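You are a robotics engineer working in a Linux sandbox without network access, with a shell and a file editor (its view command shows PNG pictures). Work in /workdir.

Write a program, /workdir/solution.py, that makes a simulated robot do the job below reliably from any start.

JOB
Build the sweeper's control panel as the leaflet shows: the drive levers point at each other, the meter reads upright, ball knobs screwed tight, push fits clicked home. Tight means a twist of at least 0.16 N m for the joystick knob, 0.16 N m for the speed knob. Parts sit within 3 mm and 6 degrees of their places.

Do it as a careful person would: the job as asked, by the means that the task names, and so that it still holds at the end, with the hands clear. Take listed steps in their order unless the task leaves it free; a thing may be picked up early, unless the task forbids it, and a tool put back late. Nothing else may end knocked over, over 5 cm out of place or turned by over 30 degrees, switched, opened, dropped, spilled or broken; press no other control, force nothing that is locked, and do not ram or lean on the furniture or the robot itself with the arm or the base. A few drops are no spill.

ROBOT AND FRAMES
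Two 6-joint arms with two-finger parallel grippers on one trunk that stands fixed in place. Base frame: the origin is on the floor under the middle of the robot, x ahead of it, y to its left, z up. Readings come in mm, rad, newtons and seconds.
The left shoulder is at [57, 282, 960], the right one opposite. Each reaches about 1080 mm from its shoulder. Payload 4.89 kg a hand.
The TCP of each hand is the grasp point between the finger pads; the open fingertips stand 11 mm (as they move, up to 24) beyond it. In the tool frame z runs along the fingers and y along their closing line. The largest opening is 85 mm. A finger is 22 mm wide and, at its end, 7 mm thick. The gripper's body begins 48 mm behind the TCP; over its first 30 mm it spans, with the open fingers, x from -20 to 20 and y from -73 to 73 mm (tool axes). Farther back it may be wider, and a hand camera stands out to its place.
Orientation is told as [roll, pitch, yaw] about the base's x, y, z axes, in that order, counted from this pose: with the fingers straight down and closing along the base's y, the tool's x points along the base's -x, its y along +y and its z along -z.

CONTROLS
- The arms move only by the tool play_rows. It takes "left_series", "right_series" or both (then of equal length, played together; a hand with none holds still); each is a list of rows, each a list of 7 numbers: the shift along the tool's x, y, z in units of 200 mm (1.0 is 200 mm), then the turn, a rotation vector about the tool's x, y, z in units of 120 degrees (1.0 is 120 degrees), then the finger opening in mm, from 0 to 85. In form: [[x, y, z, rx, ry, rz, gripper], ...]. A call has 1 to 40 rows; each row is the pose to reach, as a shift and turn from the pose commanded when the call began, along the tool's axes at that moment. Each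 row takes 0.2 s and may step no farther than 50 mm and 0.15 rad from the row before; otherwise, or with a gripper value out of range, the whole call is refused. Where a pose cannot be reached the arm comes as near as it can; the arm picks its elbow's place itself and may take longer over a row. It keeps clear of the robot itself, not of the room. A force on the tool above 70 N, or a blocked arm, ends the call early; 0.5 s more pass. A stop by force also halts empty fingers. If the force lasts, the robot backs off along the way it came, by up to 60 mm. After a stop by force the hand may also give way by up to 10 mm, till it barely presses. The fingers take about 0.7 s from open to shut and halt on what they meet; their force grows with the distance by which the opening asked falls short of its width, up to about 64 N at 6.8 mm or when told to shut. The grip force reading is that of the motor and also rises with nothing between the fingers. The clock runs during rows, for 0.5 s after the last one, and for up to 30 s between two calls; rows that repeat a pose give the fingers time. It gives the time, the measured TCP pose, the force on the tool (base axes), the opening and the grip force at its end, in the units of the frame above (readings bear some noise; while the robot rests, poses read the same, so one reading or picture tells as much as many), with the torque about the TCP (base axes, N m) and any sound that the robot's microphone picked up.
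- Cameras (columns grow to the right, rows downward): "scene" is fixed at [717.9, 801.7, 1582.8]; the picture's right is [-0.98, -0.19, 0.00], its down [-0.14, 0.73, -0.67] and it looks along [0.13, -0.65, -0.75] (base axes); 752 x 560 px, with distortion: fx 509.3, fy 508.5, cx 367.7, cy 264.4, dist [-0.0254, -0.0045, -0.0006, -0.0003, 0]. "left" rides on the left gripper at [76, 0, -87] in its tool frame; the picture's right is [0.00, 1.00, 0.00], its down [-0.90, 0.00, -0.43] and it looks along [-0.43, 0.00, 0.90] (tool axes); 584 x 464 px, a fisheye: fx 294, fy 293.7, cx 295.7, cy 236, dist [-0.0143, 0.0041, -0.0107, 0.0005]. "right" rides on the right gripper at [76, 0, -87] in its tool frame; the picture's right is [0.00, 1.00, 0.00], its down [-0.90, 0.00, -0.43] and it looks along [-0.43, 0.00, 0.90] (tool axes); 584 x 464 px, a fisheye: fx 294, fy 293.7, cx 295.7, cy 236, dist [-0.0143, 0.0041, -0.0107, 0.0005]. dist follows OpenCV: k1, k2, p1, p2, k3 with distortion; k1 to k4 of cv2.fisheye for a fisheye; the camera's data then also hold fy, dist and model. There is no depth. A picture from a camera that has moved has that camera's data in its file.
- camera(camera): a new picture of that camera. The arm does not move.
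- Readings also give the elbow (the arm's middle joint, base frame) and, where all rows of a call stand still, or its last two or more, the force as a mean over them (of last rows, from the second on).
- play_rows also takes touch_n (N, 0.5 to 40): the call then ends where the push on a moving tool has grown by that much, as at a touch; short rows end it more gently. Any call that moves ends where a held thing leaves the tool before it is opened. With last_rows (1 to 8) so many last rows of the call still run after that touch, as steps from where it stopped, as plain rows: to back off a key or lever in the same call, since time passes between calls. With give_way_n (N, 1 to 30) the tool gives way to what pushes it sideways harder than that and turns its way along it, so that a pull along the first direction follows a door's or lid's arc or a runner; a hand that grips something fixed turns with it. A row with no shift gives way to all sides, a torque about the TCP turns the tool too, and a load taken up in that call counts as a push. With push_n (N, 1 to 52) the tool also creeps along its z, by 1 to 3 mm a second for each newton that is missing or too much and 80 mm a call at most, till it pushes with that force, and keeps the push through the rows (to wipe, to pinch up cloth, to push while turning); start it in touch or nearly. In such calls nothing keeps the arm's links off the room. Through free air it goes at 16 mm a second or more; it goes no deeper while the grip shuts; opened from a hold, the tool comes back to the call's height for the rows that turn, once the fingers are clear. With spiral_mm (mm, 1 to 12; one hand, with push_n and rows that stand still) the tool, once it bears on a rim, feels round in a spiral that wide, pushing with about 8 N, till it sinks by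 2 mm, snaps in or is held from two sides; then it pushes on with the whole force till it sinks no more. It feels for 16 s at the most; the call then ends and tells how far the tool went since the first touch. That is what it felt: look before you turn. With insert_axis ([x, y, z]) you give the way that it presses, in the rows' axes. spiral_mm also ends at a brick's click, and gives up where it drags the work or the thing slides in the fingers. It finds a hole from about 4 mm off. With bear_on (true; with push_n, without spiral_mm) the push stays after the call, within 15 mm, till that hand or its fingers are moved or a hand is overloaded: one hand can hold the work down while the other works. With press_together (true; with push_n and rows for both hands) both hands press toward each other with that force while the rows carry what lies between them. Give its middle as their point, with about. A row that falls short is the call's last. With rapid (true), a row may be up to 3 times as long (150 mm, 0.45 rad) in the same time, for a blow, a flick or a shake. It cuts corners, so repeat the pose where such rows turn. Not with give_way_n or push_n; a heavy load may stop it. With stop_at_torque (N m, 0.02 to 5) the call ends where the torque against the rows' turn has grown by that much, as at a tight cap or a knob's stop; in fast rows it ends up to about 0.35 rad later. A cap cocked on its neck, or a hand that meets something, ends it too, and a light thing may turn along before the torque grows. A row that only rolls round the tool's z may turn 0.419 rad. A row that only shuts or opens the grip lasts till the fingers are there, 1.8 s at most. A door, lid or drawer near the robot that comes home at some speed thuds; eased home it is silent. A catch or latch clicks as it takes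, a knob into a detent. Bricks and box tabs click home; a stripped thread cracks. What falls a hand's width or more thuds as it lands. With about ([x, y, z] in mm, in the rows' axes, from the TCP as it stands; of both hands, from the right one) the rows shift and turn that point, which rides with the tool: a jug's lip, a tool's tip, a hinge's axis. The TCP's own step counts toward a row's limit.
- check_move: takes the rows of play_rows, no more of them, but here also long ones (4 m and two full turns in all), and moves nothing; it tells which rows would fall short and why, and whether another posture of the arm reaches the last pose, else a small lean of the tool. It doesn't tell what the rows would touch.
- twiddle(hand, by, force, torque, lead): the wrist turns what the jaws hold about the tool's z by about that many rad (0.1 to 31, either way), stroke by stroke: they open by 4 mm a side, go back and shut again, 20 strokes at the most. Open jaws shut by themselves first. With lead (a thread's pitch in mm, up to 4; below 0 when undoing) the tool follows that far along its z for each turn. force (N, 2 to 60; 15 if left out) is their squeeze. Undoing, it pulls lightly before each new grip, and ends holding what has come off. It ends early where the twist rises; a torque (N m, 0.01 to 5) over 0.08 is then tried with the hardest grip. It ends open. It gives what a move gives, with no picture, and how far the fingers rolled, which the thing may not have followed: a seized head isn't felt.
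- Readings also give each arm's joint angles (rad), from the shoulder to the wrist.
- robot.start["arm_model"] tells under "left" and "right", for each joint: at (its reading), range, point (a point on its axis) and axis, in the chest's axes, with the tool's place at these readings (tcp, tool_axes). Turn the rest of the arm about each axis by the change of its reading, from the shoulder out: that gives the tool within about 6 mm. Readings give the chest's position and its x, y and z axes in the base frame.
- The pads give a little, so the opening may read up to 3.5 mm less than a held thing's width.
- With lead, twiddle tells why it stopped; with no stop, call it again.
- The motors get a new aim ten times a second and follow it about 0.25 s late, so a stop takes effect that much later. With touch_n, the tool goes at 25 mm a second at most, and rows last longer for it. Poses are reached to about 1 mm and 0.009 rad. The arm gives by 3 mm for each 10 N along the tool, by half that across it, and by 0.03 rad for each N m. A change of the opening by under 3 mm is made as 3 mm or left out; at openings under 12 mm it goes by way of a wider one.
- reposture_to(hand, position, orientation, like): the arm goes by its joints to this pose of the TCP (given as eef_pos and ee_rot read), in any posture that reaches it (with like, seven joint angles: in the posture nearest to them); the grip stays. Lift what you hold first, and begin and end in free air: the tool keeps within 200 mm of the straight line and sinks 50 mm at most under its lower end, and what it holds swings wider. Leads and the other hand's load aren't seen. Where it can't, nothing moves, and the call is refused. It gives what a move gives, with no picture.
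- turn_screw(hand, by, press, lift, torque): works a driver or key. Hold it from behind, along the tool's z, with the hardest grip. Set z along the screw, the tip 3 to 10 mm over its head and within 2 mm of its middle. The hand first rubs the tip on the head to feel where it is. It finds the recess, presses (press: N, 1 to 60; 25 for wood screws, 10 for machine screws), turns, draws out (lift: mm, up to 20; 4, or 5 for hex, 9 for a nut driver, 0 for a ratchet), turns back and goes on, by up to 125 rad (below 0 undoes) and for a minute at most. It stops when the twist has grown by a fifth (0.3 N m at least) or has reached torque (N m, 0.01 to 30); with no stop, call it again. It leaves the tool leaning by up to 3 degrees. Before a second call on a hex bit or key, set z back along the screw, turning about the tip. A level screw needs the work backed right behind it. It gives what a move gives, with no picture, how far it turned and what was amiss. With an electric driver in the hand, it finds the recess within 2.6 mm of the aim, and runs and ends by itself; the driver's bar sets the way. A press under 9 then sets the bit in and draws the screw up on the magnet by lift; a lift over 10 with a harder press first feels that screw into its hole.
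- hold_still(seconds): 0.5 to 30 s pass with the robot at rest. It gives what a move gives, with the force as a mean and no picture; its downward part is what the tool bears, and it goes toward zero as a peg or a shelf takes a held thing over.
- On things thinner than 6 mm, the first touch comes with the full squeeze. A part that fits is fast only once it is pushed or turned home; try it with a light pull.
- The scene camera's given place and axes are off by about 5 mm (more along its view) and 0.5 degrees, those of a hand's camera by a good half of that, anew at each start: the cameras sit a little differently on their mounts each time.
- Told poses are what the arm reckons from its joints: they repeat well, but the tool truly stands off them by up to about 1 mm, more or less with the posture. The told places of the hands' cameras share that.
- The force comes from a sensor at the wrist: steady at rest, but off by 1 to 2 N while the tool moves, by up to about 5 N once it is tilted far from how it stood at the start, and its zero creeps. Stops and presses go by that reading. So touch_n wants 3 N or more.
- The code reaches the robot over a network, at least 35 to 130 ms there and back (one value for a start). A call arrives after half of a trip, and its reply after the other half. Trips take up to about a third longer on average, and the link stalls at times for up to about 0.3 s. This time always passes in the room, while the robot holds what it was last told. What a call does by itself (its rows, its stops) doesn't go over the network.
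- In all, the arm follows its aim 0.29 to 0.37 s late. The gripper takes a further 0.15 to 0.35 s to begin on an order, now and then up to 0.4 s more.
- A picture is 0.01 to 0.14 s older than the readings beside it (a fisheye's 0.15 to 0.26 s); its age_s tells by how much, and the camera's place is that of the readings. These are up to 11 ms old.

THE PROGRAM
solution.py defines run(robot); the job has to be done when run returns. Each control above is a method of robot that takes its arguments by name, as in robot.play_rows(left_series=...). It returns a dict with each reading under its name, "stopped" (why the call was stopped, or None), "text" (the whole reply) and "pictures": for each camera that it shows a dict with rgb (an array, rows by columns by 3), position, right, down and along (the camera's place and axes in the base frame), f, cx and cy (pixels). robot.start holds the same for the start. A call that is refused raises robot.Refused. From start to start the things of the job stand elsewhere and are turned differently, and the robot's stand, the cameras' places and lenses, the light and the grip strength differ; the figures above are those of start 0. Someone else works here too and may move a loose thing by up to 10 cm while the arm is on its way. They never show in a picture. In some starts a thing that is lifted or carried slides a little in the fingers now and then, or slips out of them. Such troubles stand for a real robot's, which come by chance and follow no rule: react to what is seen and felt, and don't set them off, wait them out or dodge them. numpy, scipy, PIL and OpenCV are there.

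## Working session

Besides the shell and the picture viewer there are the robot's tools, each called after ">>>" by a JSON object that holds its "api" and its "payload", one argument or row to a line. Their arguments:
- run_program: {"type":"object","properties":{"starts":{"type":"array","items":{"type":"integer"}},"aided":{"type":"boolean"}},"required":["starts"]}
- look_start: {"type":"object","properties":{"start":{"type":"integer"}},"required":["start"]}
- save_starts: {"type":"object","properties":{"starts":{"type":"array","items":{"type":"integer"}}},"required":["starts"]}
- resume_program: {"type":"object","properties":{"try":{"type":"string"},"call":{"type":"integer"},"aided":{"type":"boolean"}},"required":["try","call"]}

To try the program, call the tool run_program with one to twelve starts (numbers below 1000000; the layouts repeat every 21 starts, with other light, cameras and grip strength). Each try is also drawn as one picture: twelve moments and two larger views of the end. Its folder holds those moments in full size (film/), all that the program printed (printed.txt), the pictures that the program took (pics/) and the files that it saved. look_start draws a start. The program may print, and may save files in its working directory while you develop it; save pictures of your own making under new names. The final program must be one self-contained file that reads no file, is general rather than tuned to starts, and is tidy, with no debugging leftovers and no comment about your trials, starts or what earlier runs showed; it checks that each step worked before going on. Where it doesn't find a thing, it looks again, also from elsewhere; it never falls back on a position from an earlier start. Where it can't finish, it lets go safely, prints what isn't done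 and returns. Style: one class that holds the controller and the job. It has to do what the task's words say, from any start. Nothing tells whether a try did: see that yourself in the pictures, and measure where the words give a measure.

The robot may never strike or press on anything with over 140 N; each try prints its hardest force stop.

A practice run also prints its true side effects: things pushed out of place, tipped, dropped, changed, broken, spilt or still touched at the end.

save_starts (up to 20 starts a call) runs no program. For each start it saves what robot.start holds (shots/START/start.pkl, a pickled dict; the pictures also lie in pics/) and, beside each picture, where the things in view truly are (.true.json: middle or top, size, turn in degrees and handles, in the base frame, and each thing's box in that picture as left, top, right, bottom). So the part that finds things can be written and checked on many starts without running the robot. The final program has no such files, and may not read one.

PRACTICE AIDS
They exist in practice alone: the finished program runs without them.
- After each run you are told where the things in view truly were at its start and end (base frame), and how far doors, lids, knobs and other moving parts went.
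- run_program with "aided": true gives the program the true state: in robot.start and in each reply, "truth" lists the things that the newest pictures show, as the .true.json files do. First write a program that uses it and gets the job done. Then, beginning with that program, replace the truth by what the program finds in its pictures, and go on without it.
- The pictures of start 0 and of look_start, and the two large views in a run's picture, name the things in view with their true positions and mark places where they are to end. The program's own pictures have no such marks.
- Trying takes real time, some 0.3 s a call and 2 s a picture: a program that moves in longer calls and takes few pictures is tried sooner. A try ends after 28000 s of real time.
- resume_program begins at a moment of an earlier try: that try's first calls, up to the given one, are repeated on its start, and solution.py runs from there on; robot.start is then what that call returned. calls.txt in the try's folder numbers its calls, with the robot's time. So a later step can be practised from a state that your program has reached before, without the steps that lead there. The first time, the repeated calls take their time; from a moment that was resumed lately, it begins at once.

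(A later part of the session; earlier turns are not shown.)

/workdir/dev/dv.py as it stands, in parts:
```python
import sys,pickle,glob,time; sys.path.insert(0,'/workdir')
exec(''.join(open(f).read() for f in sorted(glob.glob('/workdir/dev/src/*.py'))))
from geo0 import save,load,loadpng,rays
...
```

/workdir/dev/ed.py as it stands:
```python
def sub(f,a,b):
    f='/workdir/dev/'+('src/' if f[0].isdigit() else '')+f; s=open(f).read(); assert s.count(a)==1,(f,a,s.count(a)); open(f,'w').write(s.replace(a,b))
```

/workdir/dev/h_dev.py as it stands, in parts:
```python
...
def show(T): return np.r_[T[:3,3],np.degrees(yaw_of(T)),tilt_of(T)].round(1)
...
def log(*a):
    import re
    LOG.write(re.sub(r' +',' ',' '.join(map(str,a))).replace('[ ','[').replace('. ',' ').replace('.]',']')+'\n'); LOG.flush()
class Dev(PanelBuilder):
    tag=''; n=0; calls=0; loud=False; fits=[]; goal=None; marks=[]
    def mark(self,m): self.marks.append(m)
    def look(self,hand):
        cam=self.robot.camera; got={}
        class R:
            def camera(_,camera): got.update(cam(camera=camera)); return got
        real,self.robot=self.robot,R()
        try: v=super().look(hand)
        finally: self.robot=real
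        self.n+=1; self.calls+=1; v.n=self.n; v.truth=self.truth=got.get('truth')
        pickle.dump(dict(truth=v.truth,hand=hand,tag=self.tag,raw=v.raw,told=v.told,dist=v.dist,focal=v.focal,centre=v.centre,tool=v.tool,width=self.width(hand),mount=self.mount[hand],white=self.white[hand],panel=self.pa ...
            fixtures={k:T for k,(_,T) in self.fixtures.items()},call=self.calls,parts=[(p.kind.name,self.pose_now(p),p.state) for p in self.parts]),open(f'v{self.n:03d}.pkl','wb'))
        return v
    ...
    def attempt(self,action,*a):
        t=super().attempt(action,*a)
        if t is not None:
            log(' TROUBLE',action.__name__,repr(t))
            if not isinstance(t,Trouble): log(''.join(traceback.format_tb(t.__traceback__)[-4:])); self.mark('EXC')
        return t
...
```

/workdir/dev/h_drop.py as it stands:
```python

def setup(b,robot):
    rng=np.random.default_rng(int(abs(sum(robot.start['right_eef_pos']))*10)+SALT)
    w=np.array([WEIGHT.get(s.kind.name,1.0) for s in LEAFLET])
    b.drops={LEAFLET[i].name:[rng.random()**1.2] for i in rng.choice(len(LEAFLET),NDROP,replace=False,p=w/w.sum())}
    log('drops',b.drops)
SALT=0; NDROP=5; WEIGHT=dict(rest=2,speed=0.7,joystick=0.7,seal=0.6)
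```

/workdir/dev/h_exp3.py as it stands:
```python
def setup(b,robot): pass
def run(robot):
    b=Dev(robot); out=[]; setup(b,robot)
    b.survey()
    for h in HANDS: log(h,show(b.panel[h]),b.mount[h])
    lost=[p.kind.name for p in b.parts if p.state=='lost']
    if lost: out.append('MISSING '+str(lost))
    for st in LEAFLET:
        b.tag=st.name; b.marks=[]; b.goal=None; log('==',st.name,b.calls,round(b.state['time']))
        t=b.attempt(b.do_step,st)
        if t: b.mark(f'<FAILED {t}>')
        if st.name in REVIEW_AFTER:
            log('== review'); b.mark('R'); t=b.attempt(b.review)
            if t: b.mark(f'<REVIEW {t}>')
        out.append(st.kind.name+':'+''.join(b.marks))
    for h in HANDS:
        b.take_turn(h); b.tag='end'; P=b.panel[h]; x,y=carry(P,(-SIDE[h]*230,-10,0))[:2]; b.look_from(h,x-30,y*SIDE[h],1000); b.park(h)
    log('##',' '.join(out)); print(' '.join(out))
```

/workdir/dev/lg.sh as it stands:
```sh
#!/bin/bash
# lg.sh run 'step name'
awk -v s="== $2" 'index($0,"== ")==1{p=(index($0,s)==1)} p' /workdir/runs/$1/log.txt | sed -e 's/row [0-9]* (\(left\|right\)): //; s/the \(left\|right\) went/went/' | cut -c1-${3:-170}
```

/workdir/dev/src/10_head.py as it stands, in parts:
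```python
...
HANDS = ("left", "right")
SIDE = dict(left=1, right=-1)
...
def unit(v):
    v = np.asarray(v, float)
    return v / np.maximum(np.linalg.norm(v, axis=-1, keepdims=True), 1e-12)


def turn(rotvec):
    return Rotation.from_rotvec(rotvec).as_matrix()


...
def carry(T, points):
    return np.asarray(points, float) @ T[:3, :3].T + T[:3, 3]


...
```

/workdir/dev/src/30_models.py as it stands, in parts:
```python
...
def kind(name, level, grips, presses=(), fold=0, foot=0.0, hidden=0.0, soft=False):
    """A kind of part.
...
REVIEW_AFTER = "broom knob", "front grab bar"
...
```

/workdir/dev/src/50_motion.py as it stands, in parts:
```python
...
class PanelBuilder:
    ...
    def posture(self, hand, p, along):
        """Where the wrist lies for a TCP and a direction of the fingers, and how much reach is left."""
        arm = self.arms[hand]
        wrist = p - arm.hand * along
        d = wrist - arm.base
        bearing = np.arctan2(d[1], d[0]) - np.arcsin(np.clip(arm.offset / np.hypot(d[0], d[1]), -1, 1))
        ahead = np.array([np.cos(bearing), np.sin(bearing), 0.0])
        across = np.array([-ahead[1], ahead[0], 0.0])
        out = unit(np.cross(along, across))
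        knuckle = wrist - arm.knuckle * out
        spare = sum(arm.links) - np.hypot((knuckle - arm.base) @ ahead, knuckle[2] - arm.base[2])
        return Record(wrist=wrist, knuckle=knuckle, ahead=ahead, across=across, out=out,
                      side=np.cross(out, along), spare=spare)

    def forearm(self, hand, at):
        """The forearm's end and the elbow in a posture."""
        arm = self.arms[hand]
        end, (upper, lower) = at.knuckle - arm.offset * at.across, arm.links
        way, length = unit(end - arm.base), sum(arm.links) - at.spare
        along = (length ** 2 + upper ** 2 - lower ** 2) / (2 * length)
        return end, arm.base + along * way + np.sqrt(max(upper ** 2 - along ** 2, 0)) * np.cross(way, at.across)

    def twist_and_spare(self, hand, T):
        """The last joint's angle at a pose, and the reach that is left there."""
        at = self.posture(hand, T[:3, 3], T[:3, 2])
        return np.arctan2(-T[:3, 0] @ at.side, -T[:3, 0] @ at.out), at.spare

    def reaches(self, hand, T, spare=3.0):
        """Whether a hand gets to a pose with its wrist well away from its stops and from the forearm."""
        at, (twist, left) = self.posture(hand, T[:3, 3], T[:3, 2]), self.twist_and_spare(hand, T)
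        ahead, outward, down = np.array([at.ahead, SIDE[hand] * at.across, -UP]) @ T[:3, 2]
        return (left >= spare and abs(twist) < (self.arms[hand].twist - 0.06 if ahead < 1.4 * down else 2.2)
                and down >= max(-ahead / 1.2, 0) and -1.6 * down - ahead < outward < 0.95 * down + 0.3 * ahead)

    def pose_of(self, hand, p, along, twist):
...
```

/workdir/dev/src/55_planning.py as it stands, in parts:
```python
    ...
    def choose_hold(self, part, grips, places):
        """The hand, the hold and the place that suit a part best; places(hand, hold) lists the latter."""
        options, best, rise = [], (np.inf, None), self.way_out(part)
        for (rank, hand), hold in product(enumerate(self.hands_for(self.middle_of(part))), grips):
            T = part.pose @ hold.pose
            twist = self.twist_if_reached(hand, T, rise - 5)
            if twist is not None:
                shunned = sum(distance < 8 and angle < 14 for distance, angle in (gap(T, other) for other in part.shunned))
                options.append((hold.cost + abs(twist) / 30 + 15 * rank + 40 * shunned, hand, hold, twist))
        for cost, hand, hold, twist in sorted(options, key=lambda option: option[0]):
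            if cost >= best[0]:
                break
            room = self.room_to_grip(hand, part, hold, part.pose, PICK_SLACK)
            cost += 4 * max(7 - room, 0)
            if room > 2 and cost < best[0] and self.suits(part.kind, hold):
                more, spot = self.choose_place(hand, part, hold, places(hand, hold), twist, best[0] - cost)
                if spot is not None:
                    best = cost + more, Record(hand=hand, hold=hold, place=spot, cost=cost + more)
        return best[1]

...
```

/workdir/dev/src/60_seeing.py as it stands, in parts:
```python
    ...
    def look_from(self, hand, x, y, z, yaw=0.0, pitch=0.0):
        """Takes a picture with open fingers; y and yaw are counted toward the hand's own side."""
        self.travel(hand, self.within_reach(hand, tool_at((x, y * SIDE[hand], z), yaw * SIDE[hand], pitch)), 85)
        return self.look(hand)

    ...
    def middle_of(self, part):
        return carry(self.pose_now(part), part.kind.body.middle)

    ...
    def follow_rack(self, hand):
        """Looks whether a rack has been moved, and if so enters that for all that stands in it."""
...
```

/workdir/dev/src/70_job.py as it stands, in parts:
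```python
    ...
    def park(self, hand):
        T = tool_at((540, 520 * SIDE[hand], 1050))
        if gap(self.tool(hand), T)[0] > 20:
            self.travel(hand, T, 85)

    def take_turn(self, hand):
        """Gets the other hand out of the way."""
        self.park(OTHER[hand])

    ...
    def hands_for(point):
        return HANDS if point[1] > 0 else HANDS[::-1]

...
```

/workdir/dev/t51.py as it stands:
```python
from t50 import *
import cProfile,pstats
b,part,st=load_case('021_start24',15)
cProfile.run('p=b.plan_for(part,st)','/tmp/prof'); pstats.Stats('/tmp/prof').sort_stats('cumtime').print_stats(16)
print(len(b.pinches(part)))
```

```bash
cd /workdir/dev; export OMP_NUM_THREADS=1 OPENBLAS_NUM_THREADS=1; kill -- -$(cat /tmp/bash_jobs.1000/2d8ef5cc5c91/pid); python - <<'E'
from ed import sub
sub('10_head.py','''def turn(rotvec):''','''def normal_to(a, b):
    """The unit vector along the cross product of two vectors."""
    c = np.array([a[1] * b[2] - a[2] * b[1], a[2] * b[0] - a[0] * b[2], a[0] * b[1] - a[1] * b[0]])
    return c / max(np.sqrt(c @ c), 1e-12)


def turn(rotvec):''')
sub('50_motion.py','out = unit(np.cross(along, across))','out = normal_to(along, across)')
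sub('50_motion.py','side=np.cross(out, along)','side=normal_to(out, along)')
sub('50_motion.py','np.clip(arm.offset / np.hypot(d[0], d[1]), -1, 1)','arm.offset / max(np.hypot(d[0], d[1]), abs(arm.offset))')
sub('50_motion.py','* np.cross(way, at.across)','* normal_to(way, at.across)')
sub('50_motion.py','''    def twist_and_spare(self, hand, T):
        """The last joint's angle at a pose, and the reach that is left there."""
        at = self.posture(hand, T[:3, 3], T[:3, 2])
        return np.arctan2(-T[:3, 0] @ at.side, -T[:3, 0] @ at.out), at.spare
''','''    def twist_at(self, hand, T, at=None):
        """The last joint's angle at a pose, whose posture may be given."""
        at = at or self.posture(hand, T[:3, 3], T[:3, 2])
        return np.arctan2(-T[:3, 0] @ at.side, -T[:3, 0] @ at.out)
''')
sub('50_motion.py','''        at, (twist, left) = self.posture(hand, T[:3, 3], T[:3, 2]), self.twist_and_spare(hand, T)
''','''        at = self.posture(hand, T[:3, 3], T[:3, 2])
''')
sub('50_motion.py','''        return (left >= spare and abs(twist) < (self.arms[hand].twist - 0.06 if ahead < 1.4 * down else 2.2)
                and down >= max(-ahead / 1.2, 0) and -1.6 * down - ahead < outward < 0.95 * down + 0.3 * ahead)
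''','''        return (at.spare >= spare and down >= max(-ahead / 1.2, 0) and -1.6 * down - ahead < outward < 0.95 * down + 0.3 * ahead
                and abs(self.twist_at(hand, T, at)) < (self.arms[hand].twist - 0.06 if ahead < 1.4 * down else 2.2))
''')
import re,glob
for f in glob.glob('src/*.py'):
    s=open(f).read(); t=re.sub(r'twist_and_spare\((hand, (?:T|self\.tool\(hand\)))\)\[0\]',r'twist_at(\1)',s)
    if t!=s: open(f,'w').write(t)
sub('55_planning.py','''        for (rank, hand), hold in product(enumerate(self.hands_for(self.middle_of(part))), grips):''','''        for (rank, hand), hold in product(enumerate(self.hands_for(self.middle_of(part))), grips):''')
E
grep -n twist_and_spare src/*.py h_*.py mock.py | cut -c1-100; python t51.py | cut -c1-130 | tail -18 | head -12
```

```text
        1    0.002    0.002   26.170   26.170 <string>:1(<module>)
        1    0.001    0.001   26.168   26.168 <string>:1486(plan_for)
        4    0.208    0.052   22.743    5.686 <string>:1466(choose_hold)
    22877    7.056    0.000   13.960    0.001 <string>:324(clearance)
     6076    0.261    0.000   13.067    0.002 <string>:1326(room_to_grip)
      129    0.014    0.000    5.133    0.040 <string>:1420(lays)
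      130    0.043    0.000    5.082    0.039 <string>:1404(vacant)
      128    0.001    0.000    5.066    0.040 <string>:1498(<lambda>)
    68153    0.106    0.000    4.026    0.000 <string>:1443(twist_if_reached)
    68438    0.037    0.000    3.815    0.000 {built-in method builtins.all}
   144128    0.218    0.000    3.617    0.000 <string>:1445(<genexpr>)
```

```bash
cd /workdir/dev; export OMP_NUM_THREADS=1 OPENBLAS_NUM_THREADS=1; python - <<'E'
from ed import sub
sub('h_exp3.py','''        t=b.attempt(b.do_step,st)
        if t: b.mark(f'<FAILED {t}>')
        if st.name in REVIEW_AFTER:
            log('== review'); b.mark('R'); t=b.attempt(b.review)
            if t: b.mark(f'<REVIEW {t}>')
        out.append(st.kind.name+':'+''.join(b.marks))
''','''        b.until=b.state['time']+CAP
        try:
            t=b.attempt(b.do_step,st)
            if t is None and st.name in REVIEW_AFTER:
                log('== review'); b.mark('R'); t=b.attempt(b.review)
        except Capped: t='capped'
        if t: b.mark(f'<FAILED {t}>')
        m=''.join(b.marks)
        if not BRIEF or re.sub(r'[!pR0-9]|side','',m): out.append(st.kind.name+':'+m)
        if t: break
    b.until=1e9
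''')
sub('h_exp3.py','def setup(b,robot): pass','import re\nCAP=800; BRIEF=True\ndef setup(b,robot): pass')
sub('h_exp3.py','''    for h in HANDS:
        b.take_turn(h); b.tag='end'; P=b.panel[h]; x,y=carry(P,(-SIDE[h]*230,-10,0))[:2]; b.look_from(h,x-30,y*SIDE[h],1000); b.park(h)
''','''    for h in HANDS:
        b.tag='end'; P=b.panel[h]; x,y=carry(P,(-SIDE[h]*230,-10,0))[:2]; b.attempt(b.take_turn,h); b.attempt(b.look_from,h,x-30,y*SIDE[h],1000); b.attempt(b.park,h)
''')
sub('h_exp3.py',"log('##',' '.join(out)); print(' '.join(out))","log('##',' '.join(out)); print('done' if not t else 'STOPPED',' '.join(out))")
sub('h_dev.py','class Dev(PanelBuilder):\n','class Capped(Exception): pass\nclass Dev(PanelBuilder):\n    until=1e9\n    def follow_rack(self,hand):\n        r=super().follow_rack(hand); log(" rack",r,show(self.fixtures[hand][1])); self.mark("RACK"*r); return r\n')
sub('h_dev.py','''    def look(self,hand):
''','''    def look(self,hand):
        if self.state['time']>self.until and not any(self.held.values()): raise Capped()
''')
sub('h_drop.py','SALT=0; NDROP=5; WEIGHT=dict(rest=2,speed=0.7,joystick=0.7,seal=0.6)','SALT=1; NDROP=4; WEIGHT=dict(rest=1.5,speed=0.7,joystick=0.7,seal=0.4,key=1.5,bar=0.7,lever=0.8,boot=0.7)')
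E
python build.py h_dev.py h_exp3.py; python mock.py 7 2>&1 | tail -3; python build.py h_dev.py h_exp3.py h_drop.py; cp -r src src_ctx8b; (nohup python t38.py > /tmp/t38.out 2>&1 &)
```

```text
done outlet:p0T!p0 bar:sidep0T!p0 bar:sidep0T!p0R
7 sim 691 cpu 38
```

>>> {"api": "run_program", "payload": {
  "starts": [25,26,27,28,29,30,31,32],
  "aided": true
}}

```text
start 25: the program ran to its end; ended at 1328 s after 448 calls; force stops 0; side effects: none; picture: runs/023_start25/film.png
truly, at the start (base frame, mm): control panel middle [794.0, 19.0, 819.0], turned -83.0 degrees; drive lever middle [915.0, 460.0, 835.0], turned -95.0 degrees; lever seal middle [825.0, 502.0, 755.0], turned -118.0 degrees; drive lever middle [975.0, 455.0, 835.0], turned -95.0 degrees; lever seal middle [830.0, 421.0, 755.0], turned -115.0 degrees; joystick boot middle [783.0, -563.0, 769.0], turned -80.0 degrees; grab bar middle [1116.0, -250.0, 822.0], turned -95.0 degrees; grab bar middle [1046.0, -245.0, 822.0], turned -95.0 degrees; hand rest middle [1033.0, 440.0, 812.0], turned -95.0 degrees; battery meter middle [698.0, 474.0, 767.0], turned -75.0 degrees; light switch middle [708.0, 388.0, 768.0], turned -58.0 degrees; horn button middle [685.0, -371.0, 766.0], turned -117.0 degrees; key switch middle [671.0, -428.0, 766.0], turned -88.0 degrees; ignition key middle [696.0, -548.0, 775.0], turned -74.0 degrees; power outlet middle [773.0, -324.0, 765.0], turned -120.0 degrees; outlet cover middle [758.0, -416.0, 760.0], turned -98.0 degrees
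truly, at the end (base frame, mm): control panel middle [794.0, 19.0, 819.0], turned -83.0 degrees; drive lever middle [915.0, 460.0, 835.0], turned -95.0 degrees; lever seal middle [825.0, 502.0, 755.0], turned -118.0 degrees; drive lever middle [975.0, 455.0, 835.0], turned -95.0 degrees; lever seal middle [830.0, 421.0, 755.0], turned -115.0 degrees; joystick boot middle [783.0, -563.0, 769.0], turned -80.0 degrees; grab bar middle [1116.0, -250.0, 822.0], turned -95.0 degrees; grab bar middle [1046.0, -245.0, 822.0], turned -95.0 degrees; hand rest middle [1033.0, 440.0, 812.0], turned -95.0 degrees; battery meter middle [840.0, 266.0, 783.0], turned -83.0 degrees; light switch middle [760.0, 262.0, 786.0], turned 97.0 degrees; horn button middle [756.0, -21.0, 789.0], turned -119.0 degrees; key switch middle [748.0, 49.0, 784.0], turned -82.0 degrees; ignition key middle [748.0, 49.0, 805.0], turned -83.0 degrees; power outlet middle [740.0, 118.0, 784.0], turned -84.0 degrees; outlet cover middle [680.0, -441.0, 760.0], turned 73.0 degrees
light switch: it slipped out of the fingers
horn button: it slipped out of the fingers
outlet cover: it slipped out of the fingers
outlet cover: no hold suits it as it lies
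STOPPED light:forcedseekvia!p23 horn:forcedseekvia!p30 cover:forcedTHUDseekseekviaseekviaseekviaseekviaseekviaseekviaseekviaseek<FAILED capped>

start 26: the program ran to its end; ended at 1841 s after 593 calls; force stops 0; side effects: none; picture: runs/023_start26/film.png
truly, at the start (base frame, mm): control panel middle [811.0, 25.0, 819.0], turned -89.0 degrees; drive lever middle [897.0, 461.0, 835.0], turned -95.0 degrees; lever seal middle [783.0, 504.0, 755.0], turned -104.0 degrees; drive lever middle [957.0, 455.0, 835.0], turned -95.0 degrees; lever seal middle [785.0, 440.0, 755.0], turned -91.0 degrees; joystick boot middle [796.0, -565.0, 769.0], turned -87.0 degrees; grab bar middle [1099.0, -222.0, 822.0], turned -92.0 degrees; grab bar middle [1029.0, -219.0, 822.0], turned -92.0 degrees; hand rest middle [1015.0, 439.0, 812.0], turned -95.0 degrees; battery meter middle [668.0, 512.0, 767.0], turned -95.0 degrees; light switch middle [713.0, 381.0, 768.0], turned -84.0 degrees; horn button middle [662.0, -313.0, 766.0], turned -76.0 degrees; key switch middle [705.0, -447.0, 766.0], turned -108.0 degrees; ignition key middle [702.0, -547.0, 775.0], turned -124.0 degrees; power outlet middle [818.0, -331.0, 765.0], turned -56.0 degrees; outlet cover middle [646.0, -426.0, 760.0], turned -95.0 degrees
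truly, at the end (base frame, mm): control panel middle [811.0, 25.0, 819.0], turned -89.0 degrees; drive lever middle [812.0, -16.0, 842.0], turned 91.0 degrees; lever seal middle [809.0, 195.0, 795.0], turned -89.0 degrees; drive lever middle [810.0, 135.0, 842.0], turned -89.0 degrees; lever seal middle [813.0, -75.0, 795.0], turned -89.0 degrees; joystick boot middle [804.0, -176.0, 809.0], turned -59.0 degrees; grab bar middle [896.0, 61.0, 828.0], turned -89.0 degrees; grab bar middle [726.0, 58.0, 828.0], turned -89.0 degrees; hand rest middle [730.0, -176.0, 819.0], turned -89.0 degrees; battery meter middle [883.0, 266.0, 783.0], turned -89.0 degrees; light switch middle [803.0, 270.0, 786.0], turned -89.0 degrees; horn button middle [770.0, -11.0, 789.0], turned -121.0 degrees; key switch middle [769.0, 59.0, 784.0], turned -88.0 degrees; ignition key middle [769.0, 59.0, 805.0], turned -89.0 degrees; power outlet middle [768.0, 129.0, 784.0], turned -25.0 degrees; outlet cover middle [768.0, 129.0, 800.0], turned -49.0 degrees
horn button: it slipped out of the fingers
key switch: it slipped out of the fingers
hand rest: it slipped out of the fingers
back grab bar: it slipped out of the fingers
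back grab bar: there is no free way for the right hand
back grab bar: there is no free way for the right hand
front grab bar: it slipped out of the fingers
done horn:forcedseekvia!p23 lock:forcedseek!p0 outlet:p30T!p37 key:sp!p0 brake:sp!p28 rest:forcedTHUDseekviaseekvia!p19 bar:forcedTHUDseekviaseekvia!p11 bar:seekviaTHUDDROPseekvia!p21R

start 27: the program ran to its end; ended at 1907 s after 617 calls; force stops 0; side effects: none; picture: runs/023_start27/film.png
truly, at the start (base frame, mm): control panel middle [802.0, 24.0, 819.0], turned -85.0 degrees; drive lever middle [909.0, 490.0, 835.0], turned -105.0 degrees; lever seal middle [800.0, 482.0, 755.0], turned -76.0 degrees; drive lever middle [967.0, 474.0, 835.0], turned -105.0 degrees; lever seal middle [802.0, 402.0, 755.0], turned -131.0 degrees; joystick boot middle [817.0, -563.0, 769.0], turned -65.0 degrees; grab bar middle [1076.0, -214.0, 822.0], turned -90.0 degrees; grab bar middle [1006.0, -215.0, 822.0], turned -90.0 degrees; hand rest middle [1022.0, 449.0, 812.0], turned -105.0 degrees; battery meter middle [674.0, 499.0, 767.0], turned -70.0 degrees; light switch middle [699.0, 413.0, 768.0], turned -66.0 degrees; horn button middle [667.0, -332.0, 766.0], turned -105.0 degrees; key switch middle [666.0, -423.0, 766.0], turned -84.0 degrees; ignition key middle [717.0, -569.0, 775.0], turned -62.0 degrees; power outlet middle [743.0, -320.0, 765.0], turned -113.0 degrees; outlet cover middle [759.0, -387.0, 760.0], turned -63.0 degrees
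truly, at the end (base frame, mm): control panel middle [802.0, 24.0, 819.0], turned -85.0 degrees; drive lever middle [806.0, -16.0, 842.0], turned 95.0 degrees; lever seal middle [787.0, 194.0, 795.0], turned -85.0 degrees; drive lever middle [792.0, 134.0, 842.0], turned -85.0 degrees; lever seal middle [811.0, -75.0, 795.0], turned -85.0 degrees; joystick boot middle [809.0, -176.0, 809.0], turned -43.0 degrees; grab bar middle [714.0, 51.0, 828.0], turned -85.0 degrees; grab bar middle [883.0, 67.0, 828.0], turned -85.0 degrees; hand rest middle [735.0, -183.0, 819.0], turned -85.0 degrees; battery meter middle [855.0, 270.0, 783.0], turned -85.0 degrees; light switch middle [775.0, 268.0, 786.0], turned -85.0 degrees; horn button middle [763.0, -15.0, 789.0], turned -85.0 degrees; key switch middle [757.0, 55.0, 784.0], turned -86.0 degrees; ignition key middle [757.0, 55.0, 805.0], turned -84.0 degrees; power outlet middle [750.0, 125.0, 784.0], turned -78.0 degrees; outlet cover middle [750.0, 125.0, 800.0], turned -28.0 degrees
ignition key: it slipped out of the fingers
joystick knob: it slipped out of the fingers
right drive lever: it slipped out of the fingers
left drive lever: it does not sit in its place
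hand rest: it slipped out of the fingers
done key:forcedseekviaseeksp!p0 joystick:forcedseekviaseekvia lever:forcedseeksidespp14 lever:p17seek rest:forcedTHUDseekviaseekvia!p23

start 28: the program ran to its end; ended at 1570 s after 485 calls; force stops 0; side effects: cp joystick ball on the floor; picture: runs/023_start28/film.png
truly, at the start (base frame, mm): control panel middle [805.0, 6.0, 819.0], turned -82.0 degrees; drive lever middle [870.0, 477.0, 835.0], turned -88.0 degrees; lever seal middle [748.0, 510.0, 755.0], turned -71.0 degrees; drive lever middle [930.0, 479.0, 835.0], turned -88.0 degrees; lever seal middle [791.0, 366.0, 755.0], turned -68.0 degrees; joystick boot middle [838.0, -565.0, 769.0], turned -97.0 degrees; grab bar middle [1121.0, -216.0, 822.0], turned -89.0 degrees; grab bar middle [1052.0, -217.0, 822.0], turned -89.0 degrees; hand rest middle [990.0, 471.0, 812.0], turned -88.0 degrees; battery meter middle [653.0, 461.0, 767.0], turned -79.0 degrees; light switch middle [675.0, 385.0, 768.0], turned -112.0 degrees; horn button middle [683.0, -335.0, 766.0], turned -87.0 degrees; key switch middle [704.0, -437.0, 766.0], turned -57.0 degrees; ignition key middle [726.0, -563.0, 775.0], turned -102.0 degrees; power outlet middle [810.0, -362.0, 765.0], turned -121.0 degrees; outlet cover middle [763.0, -435.0, 760.0], turned -104.0 degrees
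truly, at the end (base frame, mm): control panel middle [805.0, 6.0, 819.0], turned -82.0 degrees; drive lever middle [870.0, 477.0, 835.0], turned -88.0 degrees; lever seal middle [782.0, 175.0, 795.0], turned -82.0 degrees; drive lever middle [930.0, 479.0, 835.0], turned -88.0 degrees; lever seal middle [820.0, -93.0, 795.0], turned -82.0 degrees; joystick boot middle [824.0, -193.0, 809.0], turned -66.0 degrees; grab bar middle [1121.0, -216.0, 822.0], turned -89.0 degrees; grab bar middle [1052.0, -217.0, 822.0], turned -89.0 degrees; hand rest middle [990.0, 471.0, 812.0], turned -88.0 degrees; battery meter middle [845.0, 254.0, 783.0], turned -82.0 degrees; light switch middle [765.0, 248.0, 786.0], turned -82.0 degrees; horn button middle [769.0, -35.0, 789.0], turned -63.0 degrees; key switch middle [759.0, 34.0, 784.0], turned -81.0 degrees; ignition key middle [759.0, 34.0, 805.0], turned -82.0 degrees; power outlet middle [749.0, 104.0, 784.0], turned -82.0 degrees; outlet cover middle [749.0, 104.0, 800.0], turned -51.0 degrees
key switch: it slipped out of the fingers
joystick boot: the fingers closed to 44 mm on it
speed knob: it slipped out of the fingers
joystick knob: it slipped out of the fingers
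joystick knob: it is not to be found
joystick knob: it is not to be found
STOPPED lock:forcedseek!p0 outlet:p32T!p36 boot:seek speed:forcedseek joystick:forcedTHUDTHUDseekseek<FAILED it is not to be found>

start 29: the program ran to its end; ended at 1692 s after 551 calls; force stops 0; side effects: none; picture: runs/023_start29/film.png
truly, at the start (base frame, mm): control panel middle [848.0, 13.0, 819.0], turned -87.0 degrees; drive lever middle [904.0, 470.0, 835.0], turned -76.0 degrees; lever seal middle [764.0, 499.0, 755.0], turned -118.0 degrees; drive lever middle [963.0, 484.0, 835.0], turned -76.0 degrees; lever seal middle [794.0, 415.0, 755.0], turned -91.0 degrees; joystick boot middle [800.0, -543.0, 769.0], turned -80.0 degrees; grab bar middle [1095.0, -213.0, 822.0], turned -90.0 degrees; grab bar middle [1025.0, -212.0, 822.0], turned -90.0 degrees; hand rest middle [1023.0, 488.0, 812.0], turned -76.0 degrees; battery meter middle [668.0, 486.0, 767.0], turned -90.0 degrees; light switch middle [716.0, 383.0, 768.0], turned -124.0 degrees; horn button middle [658.0, -341.0, 766.0], turned -101.0 degrees; key switch middle [643.0, -393.0, 766.0], turned -89.0 degrees; ignition key middle [720.0, -531.0, 775.0], turned -90.0 degrees; power outlet middle [780.0, -326.0, 765.0], turned -121.0 degrees; outlet cover middle [779.0, -418.0, 760.0], turned -82.0 degrees
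truly, at the end (base frame, mm): control panel middle [848.0, 13.0, 819.0], turned -87.0 degrees; drive lever middle [851.0, -28.0, 842.0], turned 93.0 degrees; lever seal middle [838.0, 183.0, 795.0], turned -87.0 degrees; drive lever middle [841.0, 123.0, 842.0], turned -87.0 degrees; lever seal middle [854.0, -87.0, 795.0], turned -86.0 degrees; joystick boot middle [849.0, -187.0, 809.0], turned -60.0 degrees; grab bar middle [761.0, 43.0, 828.0], turned -87.0 degrees; grab bar middle [931.0, 52.0, 828.0], turned -87.0 degrees; hand rest middle [775.0, -192.0, 819.0], turned -87.0 degrees; battery meter middle [910.0, 257.0, 783.0], turned -87.0 degrees; light switch middle [829.0, 257.0, 786.0], turned -87.0 degrees; horn button middle [808.0, -25.0, 789.0], turned -67.0 degrees; key switch middle [804.0, 45.0, 784.0], turned -87.0 degrees; ignition key middle [804.0, 45.0, 806.0], turned -87.0 degrees; power outlet middle [800.0, 115.0, 784.0], turned -88.0 degrees; outlet cover middle [800.0, 115.0, 800.0], turned -49.0 degrees
light switch: it slipped out of the fingers
joystick knob: it is not where it was
brake handle: it slipped out of the fingers
right drive lever: it slipped out of the fingers
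left drive lever: it slipped out of the fingers
done light:forcedseek!p31 joystick:seek brake:forcedTHUDseekviaseekvia!p26 lever:forcedseekviasidespp14 lever:forcedseeksidep16

start 30: the program ran to its end; ended at 1235 s after 448 calls; force stops 0; side effects: none; picture: runs/023_start30/film.png
truly, at the start (base frame, mm): control panel middle [824.0, -15.0, 819.0], turned -87.0 degrees; drive lever middle [895.0, 500.0, 835.0], turned -97.0 degrees; lever seal middle [776.0, 488.0, 755.0], turned -109.0 degrees; drive lever middle [954.0, 493.0, 835.0], turned -97.0 degrees; lever seal middle [701.0, 379.0, 755.0], turned -73.0 degrees; joystick boot middle [815.0, -535.0, 769.0], turned -107.0 degrees; grab bar middle [1086.0, -203.0, 822.0], turned -86.0 degrees; grab bar middle [1016.0, -207.0, 822.0], turned -86.0 degrees; hand rest middle [1013.0, 476.0, 812.0], turned -97.0 degrees; battery meter middle [673.0, 481.0, 767.0], turned -115.0 degrees; light switch middle [780.0, 320.0, 768.0], turned -122.0 degrees; horn button middle [665.0, -358.0, 766.0], turned -120.0 degrees; key switch middle [646.0, -418.0, 766.0], turned -115.0 degrees; ignition key middle [720.0, -512.0, 775.0], turned -81.0 degrees; power outlet middle [778.0, -359.0, 765.0], turned -89.0 degrees; outlet cover middle [894.0, -473.0, 760.0], turned -75.0 degrees
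truly, at the end (base frame, mm): control panel middle [824.0, -15.0, 819.0], turned -87.0 degrees; drive lever middle [895.0, 500.0, 835.0], turned -97.0 degrees; lever seal middle [776.0, 488.0, 755.0], turned -109.0 degrees; drive lever middle [954.0, 493.0, 835.0], turned -97.0 degrees; lever seal middle [701.0, 379.0, 755.0], turned -73.0 degrees; joystick boot middle [752.0, -405.0, 769.0], turned -10.0 degrees; grab bar middle [1086.0, -203.0, 822.0], turned -86.0 degrees; grab bar middle [1016.0, -207.0, 822.0], turned -86.0 degrees; hand rest middle [1013.0, 476.0, 812.0], turned -97.0 degrees; battery meter middle [885.0, 229.0, 783.0], turned -87.0 degrees; light switch middle [805.0, 230.0, 786.0], turned -87.0 degrees; horn button middle [784.0, -52.0, 789.0], turned -101.0 degrees; key switch middle [780.0, 18.0, 784.0], turned -87.0 degrees; ignition key middle [780.0, 18.0, 806.0], turned -87.0 degrees; power outlet middle [776.0, 88.0, 784.0], turned -57.0 degrees; outlet cover middle [776.0, 88.0, 800.0], turned -34.0 degrees
outlet cover: it slipped out of the fingers
joystick boot: it slipped out of the fingers
joystick boot: it slipped out of the fingers
joystick boot: the right arm did not get through: stopped in row 2 (right hand): the held thing left the tool; the commanded pose is now the measured one
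joystick boot: the right arm did not get through: stopped in row 7 (right hand): the held thing left the tool; the commanded pose is now the measured one
joystick boot: the fingers closed to 49 mm on it
joystick boot: it is stuck
STOPPED outlet:p31T!p30 cover:forcedseeksp!p29 boot:forcedTHUDseekviaDROPseekviaDROPDROPseekviaseekviaDROPseekviaseekviaDROPDROPseekviaDROPseekDROPDROPseek<FAILED capped>

start 31: the program ran to its end; ended at 2272 s after 755 calls; force stops 0; side effects: none; picture: runs/023_start31/film.png
truly, at the start (base frame, mm): control panel middle [850.0, 28.0, 819.0], turned -89.0 degrees; drive lever middle [890.0, 446.0, 835.0], turned -82.0 degrees; lever seal middle [794.0, 513.0, 755.0], turned -96.0 degrees; drive lever middle [949.0, 455.0, 835.0], turned -82.0 degrees; lever seal middle [695.0, 400.0, 755.0], turned -101.0 degrees; joystick boot middle [804.0, -517.0, 769.0], turned -66.0 degrees; grab bar middle [1122.0, -229.0, 822.0], turned -89.0 degrees; grab bar middle [1052.0, -231.0, 822.0], turned -89.0 degrees; hand rest middle [1010.0, 453.0, 812.0], turned -82.0 degrees; battery meter middle [670.0, 472.0, 767.0], turned -90.0 degrees; light switch middle [673.0, 303.0, 768.0], turned -69.0 degrees; horn button middle [677.0, -372.0, 766.0], turned -72.0 degrees; key switch middle [695.0, -459.0, 766.0], turned -99.0 degrees; ignition key middle [662.0, -528.0, 775.0], turned -76.0 degrees; power outlet middle [845.0, -346.0, 765.0], turned -122.0 degrees; outlet cover middle [653.0, -313.0, 760.0], turned -83.0 degrees
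truly, at the end (base frame, mm): control panel middle [850.0, 28.0, 819.0], turned -89.0 degrees; drive lever middle [852.0, -13.0, 842.0], turned 91.0 degrees; lever seal middle [853.0, -71.0, 795.0], turned -89.0 degrees; drive lever middle [847.0, 139.0, 842.0], turned -89.0 degrees; lever seal middle [846.0, 197.0, 795.0], turned -89.0 degrees; joystick boot middle [845.0, -173.0, 809.0], turned -32.0 degrees; grab bar middle [765.0, 61.0, 828.0], turned -89.0 degrees; grab bar middle [934.0, 65.0, 828.0], turned -89.0 degrees; hand rest middle [770.0, -174.0, 819.0], turned -89.0 degrees; battery meter middle [919.0, 270.0, 783.0], turned -88.0 degrees; light switch middle [839.0, 273.0, 786.0], turned -89.0 degrees; horn button middle [809.0, -8.0, 789.0], turned -41.0 degrees; key switch middle [808.0, 62.0, 784.0], turned 93.0 degrees; ignition key middle [808.0, 62.0, 805.0], turned -89.0 degrees; power outlet middle [806.0, 132.0, 784.0], turned -90.0 degrees; outlet cover middle [806.0, 132.0, 800.0], turned -51.0 degrees
key switch: it slipped out of the fingers
ignition key: it slipped out of the fingers
right seal: it slipped out of the fingers
brake handle: it slipped out of the fingers
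broom knob: it slipped out of the fingers
done lock:forcedseekvia!p15 key:forcedseekviaseeksp!p0 seal:DROPseek brake:DROPseekviaseekvia!p17 broom:forcedseekviaseekviaseekviaseekviaseekviaseekvia!p19R

start 32: the program ran to its end; ended at 1184 s after 387 calls; force stops 0; side effects: cp bung on the floor; picture: runs/023_start32/film.png
truly, at the start (base frame, mm): control panel middle [794.0, -24.0, 819.0], turned -79.0 degrees; drive lever middle [890.0, 456.0, 835.0], turned -84.0 degrees; lever seal middle [789.0, 501.0, 755.0], turned -87.0 degrees; drive lever middle [950.0, 462.0, 835.0], turned -84.0 degrees; lever seal middle [787.0, 427.0, 755.0], turned -104.0 degrees; joystick boot middle [782.0, -504.0, 769.0], turned -83.0 degrees; grab bar middle [1118.0, -201.0, 822.0], turned -96.0 degrees; grab bar middle [1048.0, -194.0, 822.0], turned -96.0 degrees; hand rest middle [1011.0, 458.0, 812.0], turned -84.0 degrees; battery meter middle [696.0, 463.0, 767.0], turned -94.0 degrees; light switch middle [750.0, 332.0, 768.0], turned -55.0 degrees; horn button middle [718.0, -363.0, 766.0], turned -107.0 degrees; key switch middle [706.0, -459.0, 766.0], turned -107.0 degrees; ignition key middle [696.0, -543.0, 775.0], turned -112.0 degrees; power outlet middle [782.0, -370.0, 765.0], turned -106.0 degrees; outlet cover middle [659.0, -366.0, 760.0], turned -72.0 degrees
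truly, at the end (base frame, mm): control panel middle [794.0, -24.0, 819.0], turned -79.0 degrees; drive lever middle [890.0, 456.0, 835.0], turned -84.0 degrees; lever seal middle [789.0, 501.0, 755.0], turned -87.0 degrees; drive lever middle [950.0, 462.0, 835.0], turned -84.0 degrees; lever seal middle [787.0, 427.0, 755.0], turned -104.0 degrees; joystick boot middle [782.0, -504.0, 769.0], turned -83.0 degrees; grab bar middle [1118.0, -201.0, 822.0], turned -96.0 degrees; grab bar middle [1048.0, -194.0, 822.0], turned -96.0 degrees; hand rest middle [1011.0, 458.0, 812.0], turned -84.0 degrees; battery meter middle [821.0, 226.0, 783.0], turned -79.0 degrees; light switch middle [741.0, 215.0, 786.0], turned -79.0 degrees; horn button middle [760.0, -67.0, 789.0], turned -96.0 degrees; key switch middle [746.0, 2.0, 784.0], turned -79.0 degrees; ignition key middle [746.0, 2.0, 805.0], turned -79.0 degrees; power outlet middle [732.0, 71.0, 784.0], turned -79.0 degrees; outlet cover middle [455.0, -160.0, 10.0], turned -115.0 degrees
meter: it slipped out of the fingers
outlet cover: it slipped out of the fingers
outlet cover: no hold suits it as it lies
STOPPED meter:forcedseek!p29 cover:forcedTHUDTHUDseekseek<FAILED capped>
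```

```bash
cd /workdir/dev; cat /tmp/t38.out; ./lg.sh 023_start25 'outlet cover' 200 | grep -v 'lying\|seek\| inhand' | head -24; echo; ./lg.sh 023_start30 'joystick boot' 200 | grep -v 'lying\|seek' | head -64
```

```text
0 horn t80 stand*(r 31>50 c19) goal(r 0>0 c1) | 1 lock t45 stand*(l 2>45 c8) goal(l 0>0 c8) | 2 seal t0 goal(l 0>0 c8) | 3 - | 4 lever t92 slot*(l 10>82 c19)61s goal(l 2>0 c17) | 5 lever t43 goal(l 43>0 c25) | 6 bar t94 lay*(r 10>14 c35) stand*(r 20>70 c34) goal(r 0>0 c8) | 7 horn t1 goal(r 1>0 c3) | 8 lock t180 lay*(r 40>50 c11)24s stand*(r 40>50 c13) goal(r 0>0 c6) | 9 outlet t82 lay*(r 10>2 c8) stand*(r 40>50 c12) goal(r 0>0 c1) | 10 speed t0 goal(r 0>0 c4) | 11 joystick t150 lay*(r 20>49 c52) stand*(r 60>30 c22) goal(r 0>0 c0) | 12 lever t90 slot*(l 19>73 c10)36s goal(l 7>5 c26) | 13 horn t79 stand*(r 30>49 c13) goal(r 0>0 c1) | 14 lock t1 goal(r 1>0 c4) | 15 seal t0 goal(l 0>0 c7) | 16 seal t0 goal(l 0>0 c7) | 17 speed t0 goal(r 0>0 c1) | 18 brake t89 lay*(l 0>1 c7) stand*(l 30>60 c30) goal(l 0>0 c6) | 19 bar t90 lay*(r 10>10 c44) stand*(r 20>70 c32) goal(r 0>0 c5) | 20 horn t0 goal(r 0>0 c1) | 21 lock t80 stand*(r 30>50 c14) goal(r 0>0 c0) | 22 outlet t39 stand*(l 1>39 c7) goal(r 4>4 c4) | 23 seal t0 goal(l 0>0 c6) | 24 speed t0 goal(r 6>6 c12) | 25 joystick t150 lay*(r 30>39 c56) lay*(r 10>50 c22)28s stand*(r 0>39 c4) goal(r 0>0 c1) | 26 broom t68 stand*(r 20>48 c10) goal(r 0>0 c1) | 27 lever t89 lay*(l 10>21 c17)12s goal*(r 20>70 c18) | 28 bar t116 lay*(r 2>2 c21)81s lay*(r 0>0 c7)234s lay*(r 0>0 c7)189s lay*(r 0>0 c7)197s LOOP | 29 light t1 goal(l 1>0 c3) | 30 lock t69 stand*(l 20>49 c10) goal(l 0>0 c2) | 31 cover t59 stand*(r 6>58 c11) goal(r 0>0 c0) | 32 seal t0 goal(l 0>0 c9) | 33 speed t0 goal(r 0>0 c4) | 34 joystick t150 lay*(r 20>42 c43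)15s lay*(r 10>50 c18)34s stand*(r 0>31 c4) goal(r 0>0 c0) | 35 brake t61 stand*(l 10>51 c8) goal(l 0>0 c6) | 36 bar t79 lay*(r 10>4 c47) stand*(r 20>70 c38) goal(r 10>10 c8) | 37 bar t104 lay*(r 29>23 c45)12s stand*(r 20>70 c38)11s goal(r 0>0 c5) | 38 horn t0 goal(r 0>0 c1) | 39 lock t81 NONE 0s | 40 seal t0 goal(l 8>8 c14) | 41 speed t0 goal(r 6>6 c13) | 42 joystick t156 lay*(r 20>47 c51)14s lay*(r 20>40 c22)28s stand*(r 10>22 c6) goal(r 0>0 c0) | 43 bar t119 NONE 4s | 44 light t85 stand*(l 30>55 c22) goal(l 0>0 c5) | 45 lock t45 stand*(l 1>45 c8) goal(l 0>0 c6) | 46 seal t0 goal(l 0>0 c8) | 47 speed t0 goal(r 0>0 c4) | 48 joystick t0 goal(r 0>0 c21) | 49 lever t69 goal*(l 3>71 c10)25s
== outlet cover 217 510
 plan right part [757.9 -415.6 750 -90 0 ] tool [757.9 -415.6 784.2] z [0 0 -10] w30 pt(0, 0, 18) -> GOAL [739.6 117.9 790 -53.3 0 ] depth 9 cost 1 cpu 0.1
 measure v48 d=[-0 0.1 0 0 0 0 ] n63 s 0.77 a 0.99 
 [224 525s] play [755 -339.1 885.9] F [-0.1 0.3 -0.1] w 46.0 g 0.2 heard: thud
 TROUBLE advance Trouble('it slipped out of the fingers')
 found [736.6 -529.5 769.5 -130.2 179.8]
 TROUBLE advance Trouble('no hold suits it as it lies')
 found [736.7 -528.7 770.7 -118.2 177.9]
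 plan right part [736.7 -528.7 770.7 -118.2 177.9] tool [729.3 -530.4 778 ] z [6.3 1.4 -7.7] w30 pt(0, 0, 14) -> via [680 -439.7 769.5 -133.8 177.9] depth 0.0 cost 53 cpu 10.8
 measure v63 d=[1.3 1.8 -0 -0 0 0 ] n37 s 0.65 a 0.62 
 [269 699s] play touch=3.5 [-0 -0.3 -2.5 0.1 -0 -0.1] F [-0.5 -0.2 1.4] w 29.6 g 41.1 touch
 [270 700s] play touch=3.5 [0.1 -0.3 -2.5 0.1 -0 -0.1] F [0 -0.6 1.9] w 29.6 g 41.0 touch
 found [681.1 -440.4 769.6 -57.7 179.7]
 plan right part [681.1 -440.4 769.6 -57.7 179.7] tool [688.5 -442.4 776.9] z [-6.2 1.7 -7.7] w30 pt(0, 0, 14) -> via [680 -440 769.1 -50.8 179.7] depth 0.0 cost 46 cpu 28.8
 measure v72 d=[-0.6 -0.5 0 -0 0 0.4] n97 s 0.62 a 0.85 
 [297 797s] play touch=3.5 [-0.3 0.3 -0.4 0 0.1 0.3] F [-0.2 2.3 1.2] w 29.2 g 41.1 touch
 found [679.8 -440.4 769.5 -61.3 179.7]
 plan right part [679.8 -440.4 769.5 -61.3 179.7] tool [687.3 -442.4 776.9] z [-6.2 1.7 -7.7] w30 pt(0, 0, 14) -> via [680 -440 769.1 -65.9 179.7] depth 0.0 cost 46 cpu 31.1
 measure v81 d=[-0.5 0 -0 0 -0 -0.1] n97 s 0.65 a 0.86 
 [326 897s] play touch=3.5 [0.1 -0.1 -0.6 -0.1 -0.3 0 ] F [-0.5 2.1 1.2] w 29.6 g 40.8 touch
 found [680.3 -440.4 769.6 -39 179.8]
 plan right part [680.3 -440.4 769.6 -39 179.8] tool [687.7 -442.4 776.9] z [-6.2 1.7 -7.7] w30 pt(0, 0, 14) -> via [680 -440 769 -34.3 179.8] depth 0.0 cost 46 cpu 27.7
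 measure v90 d=[-0.6 -0.4 -0 0 -0 -0.3] n97 s 0.64 a 0.83 
 [352 991s] play touch=3.5 [0.1 0 -0.2 0.1 0.1 0.1] F [-0.7 2.5 1.1] w 29.2 g 41.3 touch

== joystick boot 195 417
 plan right part [814.8 -535.7 750 -90 0 ] tool [814.8 -535.7 771.8] z [0 0 -10] w54 pt(0, 0, 4.5) -> GOAL [825 -214.9 790 -71.8 0 ] depth 98 cost 13 cpu 1.5
 measure v40 d=[-0.2 0.7 0 0 0 0 ] n132 s 0.72 a 1.00 
 [203 438s] play [820.2 -374.5 942.7] F [0.5 0.3 0.2] w 67.2 g 0.0 heard: thud
 TROUBLE advance Trouble('it slipped out of the fingers')
 found [792.6 -404.2 778.3 -179.4 119 ]
 plan right part [792.6 -404.2 778.3 -179.4 119 ] tool [792.4 -400.6 786.7] z [0.8 -0.1 -10 ] w54 pt(0, 0, 4) -> via [698.3 -404.1 777 -102.7 90 ] depth 0.0 cost 8 cpu 15.3
 measure v48 d=[-0.2 -0.1 -0 0.1 -0.3 0.2] n107 s 0.75 a 0.99 
 [228 534s] play [792.2 -400.3 787.7] F [-0.8 0.3 2 ] w 42.0 g 15.2 the held thing left the tool
 inhand v49 d=[0.7 0.2 0.4 0.1 0.2 0 ] n81 s 0.45 w 41.6 tilt 29 views 1
 [233 542s] play touch=3.5 [0.1 0.1 -0.1 -0.2 0.2 -0.4] F [-0.5 1.1 1.1] w 41.6 g 13.5 touch
 found [681.3 -401.6 779 -90.2 122.7]
 plan right part [681.3 -401.6 779 -90.2 122.7] tool [678 -400.7 787.2] z [-0 -0.2 -10 ] w54 pt(0, 0, 4) -> via [698.7 -402.1 776.9 -96.3 90 ] depth 0.0 cost 3 cpu 12.2
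 measure v57 d=[-0.3 -0.1 -0 -0 0 -0 ] n101 s 0.65 a 1.00 
 [255 631s] play touch=20 [678.7 -400 796.9] F [0.1 0.6 1.3] w 44.5 g 25.5 the held thing left the tool
 [257 634s] play [686.9 -401.1 817.5] F [0 0.4 0.3] w 41.2 g 0.1 the held thing left the tool
 TROUBLE advance Trouble('it slipped out of the fingers')
 found [688.5 -403.6 779.2 -90.8 123.5]
 plan right part [688.5 -403.6 779.2 -90.8 123.5] tool [685.3 -402.7 787.3] z [-0 -0.1 -10 ] w54 pt(0, 0, 4) -> via [698.7 -402.2 776.9 -96.8 90 ] depth 0.0 cost 3 cpu 10.5
 measure v65 d=[-0.6 -0.3 -0.1 -0 0 -0 ] n104 s 0.75 a 1.00 
 inhand v66 d=[1.8 -4.8 -0.9 0.1 0 -0 ] n77 s 0.53 w 41.2 tilt 33 views 1 MOVED
 [283 719s] play touch=3.5 [0 0.7 -0.6 0 -0.3 -0 ] F [0.6 0.8 1.1] w 41.2 g 9.1 touch
 found [684.7 -400.6 777.9 -84.8 118.6]
 plan right part [684.7 -400.6 777.9 -84.8 118.6] tool [681.3 -399.5 786.3] z [-0.1 -0.7 -10 ] w54 pt(0, 0, 4) -> via [698.8 -401 777 -93.2 90 ] depth 0.0 cost 3 cpu 10.6
 measure v74 d=[-0 -0.1 -0.2 0.2 -0.6 0.3] n102 s 0.74 a 0.99 
 inhand v75 d=[-0.1 0.4 1.5 0.1 0 0 ] n77 s 0.20 w 40.0 tilt 28 views 1
 [309 808s] play [-3.8 8.1 -0.5 -0.1 -0.5 -0.1] F [1.3 0 1.6] w 41.6 g 9.4 the held thing left the tool
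 TROUBLE advance Trouble('the right arm did not get through: stopped in row 2 (right hand): the held thing left the tool; the commanded pose is now the measured one')
 inhand v76 d=[0.3 -0.1 1.5 0.6 0.4 -0 ] n80 s 0.26 w 40.8 tilt 28 views 1
 [313 812s] play touch=3.5 [-3.6 7.1 -0.6 -0 0.1 -0 ] F [0.3 1.1 -0.2] w 40.8 g 10.4 touch
 [314 813s] play touch=3.5 [-3.5 6.8 -0.6 -0 0.1 -0.1] F [0.2 0.9 1 ] w 40.8 g 10.9 touch
 found [694.6 -400.3 778 -81.4 118.7]
 plan right part [694.6 -400.3 778 -81.4 118.7] tool [691.2 -399.2 786.4] z [-0.1 -0.9 -10 ] w54 pt(0, 0, 4) -> via [698.8 -400.5 777 -91.5 90 ] depth 0.0 cost 3 cpu 8.5
 measure v84 d=[-0.2 -0.2 -0.3 0.1 -0.3 0.2] n106 s 0.75 a 1.00 
 inhand v85 d=[-0.2 0.3 1.3 0.1 0 -0 ] n73 s 0.24 w 36.4 tilt 29 views 1
 [342 905s] play touch=3.5 [-2.4 4.7 -0.4 0.2 0.3 0.2] F [1 1.1 0.7] w 40.4 g 13.1 touch
 [343 906s] play touch=3.5 [-2.5 4.8 -0.5 0.2 0.3 0.2] F [0.7 0 1.2] w 38.7 g 16.7 touch
 found [698.1 -400.2 778.2 -80.1 118.9]
 plan right part [698.1 -400.2 778.2 -80.1 118.9] tool [694.7 -399 786.5] z [-0.1 -1 -9.9] w54 pt(0, 0, 4) -> via [698.8 -400.2 777.1 -90.8 90 ] depth 0.0 cost 3 cpu 6.4
 measure v93 d=[-0.2 -0.1 -0.1 -0.1 0.3 -0.2] n105 s 0.76 a 0.99 
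 [367 988s] play [694.5 -398.5 787.3] F [0.6 0.2 0.9] w 41.2 g 18.6 the held thing left the tool
 [369 992s] play [699.3 -400 799.2] F [0.8 0.2 0 ] w 48.0 g 20.1 the held thing left the tool
 TROUBLE advance Trouble('the right arm did not get through: stopped in row 7 (right hand): the held thing left the tool; the commanded pose is now the measured one')
 inhand v94 d=[-0.1 -0.1 0.2 0.1 0 0 ] n85 s 0.22 w 41.6 tilt 29 views 1
 [373 997s] play touch=3.5 [-4.7 7.2 -1.1 -0.1 -0 -0.3] F [0.6 1.1 -0.6] w 40.8 g 10.5 touch
 [374 999s] play touch=3.5 [-2 4.5 0.2 -0.4 -0.1 0.1] F [1 0.6 0.2] w 40.8 g 10.7 touch
 found [698.9 -400.3 778.2 -79.3 119 ]
 plan right part [698.9 -400.3 778.2 -79.3 119 ] tool [695.5 -399.2 786.5] z [-0.1 -1.1 -9.9] w54 pt(0, 0, 4) -> via [698.8 -400.1 777.1 -90.4 90 ] depth 0.0 cost 3 cpu 6.8
 measure v102 d=[-0.2 -0.1 -0.1 -0 0.1 -0.1] n105 s 0.78 a 1.00 
 [398 1084s] play [696 -399.1 786.4] F [0 0.1 0.8] w 49.1 g 1.9 the held thing left the tool
 TROUBLE advance Trouble('the fingers closed to 49 mm on it')
 found [752.2 -406 750.8 -91.8 0.5]
 plan right part [752.2 -406 750.8 -91.8 0.5] tool [752 -406.1 772.6] z [0.1 0 -10 ] w54 pt(0, 0, 4.5) -> GOAL [825 -214.9 790 -86.8 0 ] depth 98 cost 11 cpu 0.9
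 measure v110 d=[-0.3 0.6 -0 0 0 0 ] n133 s 0.80 a 1.00 
 [420 1151s] play touch=20 [752.5 -405.3 781.5] F [-0.9 0.4 -0.1] w 43.2 g 18.5 the held thing left the tool
 [421 1153s] play touch=20 [752.1 -406 782.2] F [-0.6 0.3 0.3] w 38.7 g 7.7 the held thing left the tool
 TROUBLE advance Trouble('it is stuck')
 found [751.9 -405.5 751 -49.4 0.5]
 plan right part [751.9 -405.5 751 -49.4 0.5] tool [751.7 -405.5 772.8] z [0.1 0 -10 ] w54 pt(0, 0, 4.5) -> GOAL [825 -214.9 790 -26.8 0 ] depth 98 cost 10 cpu 0.9
```

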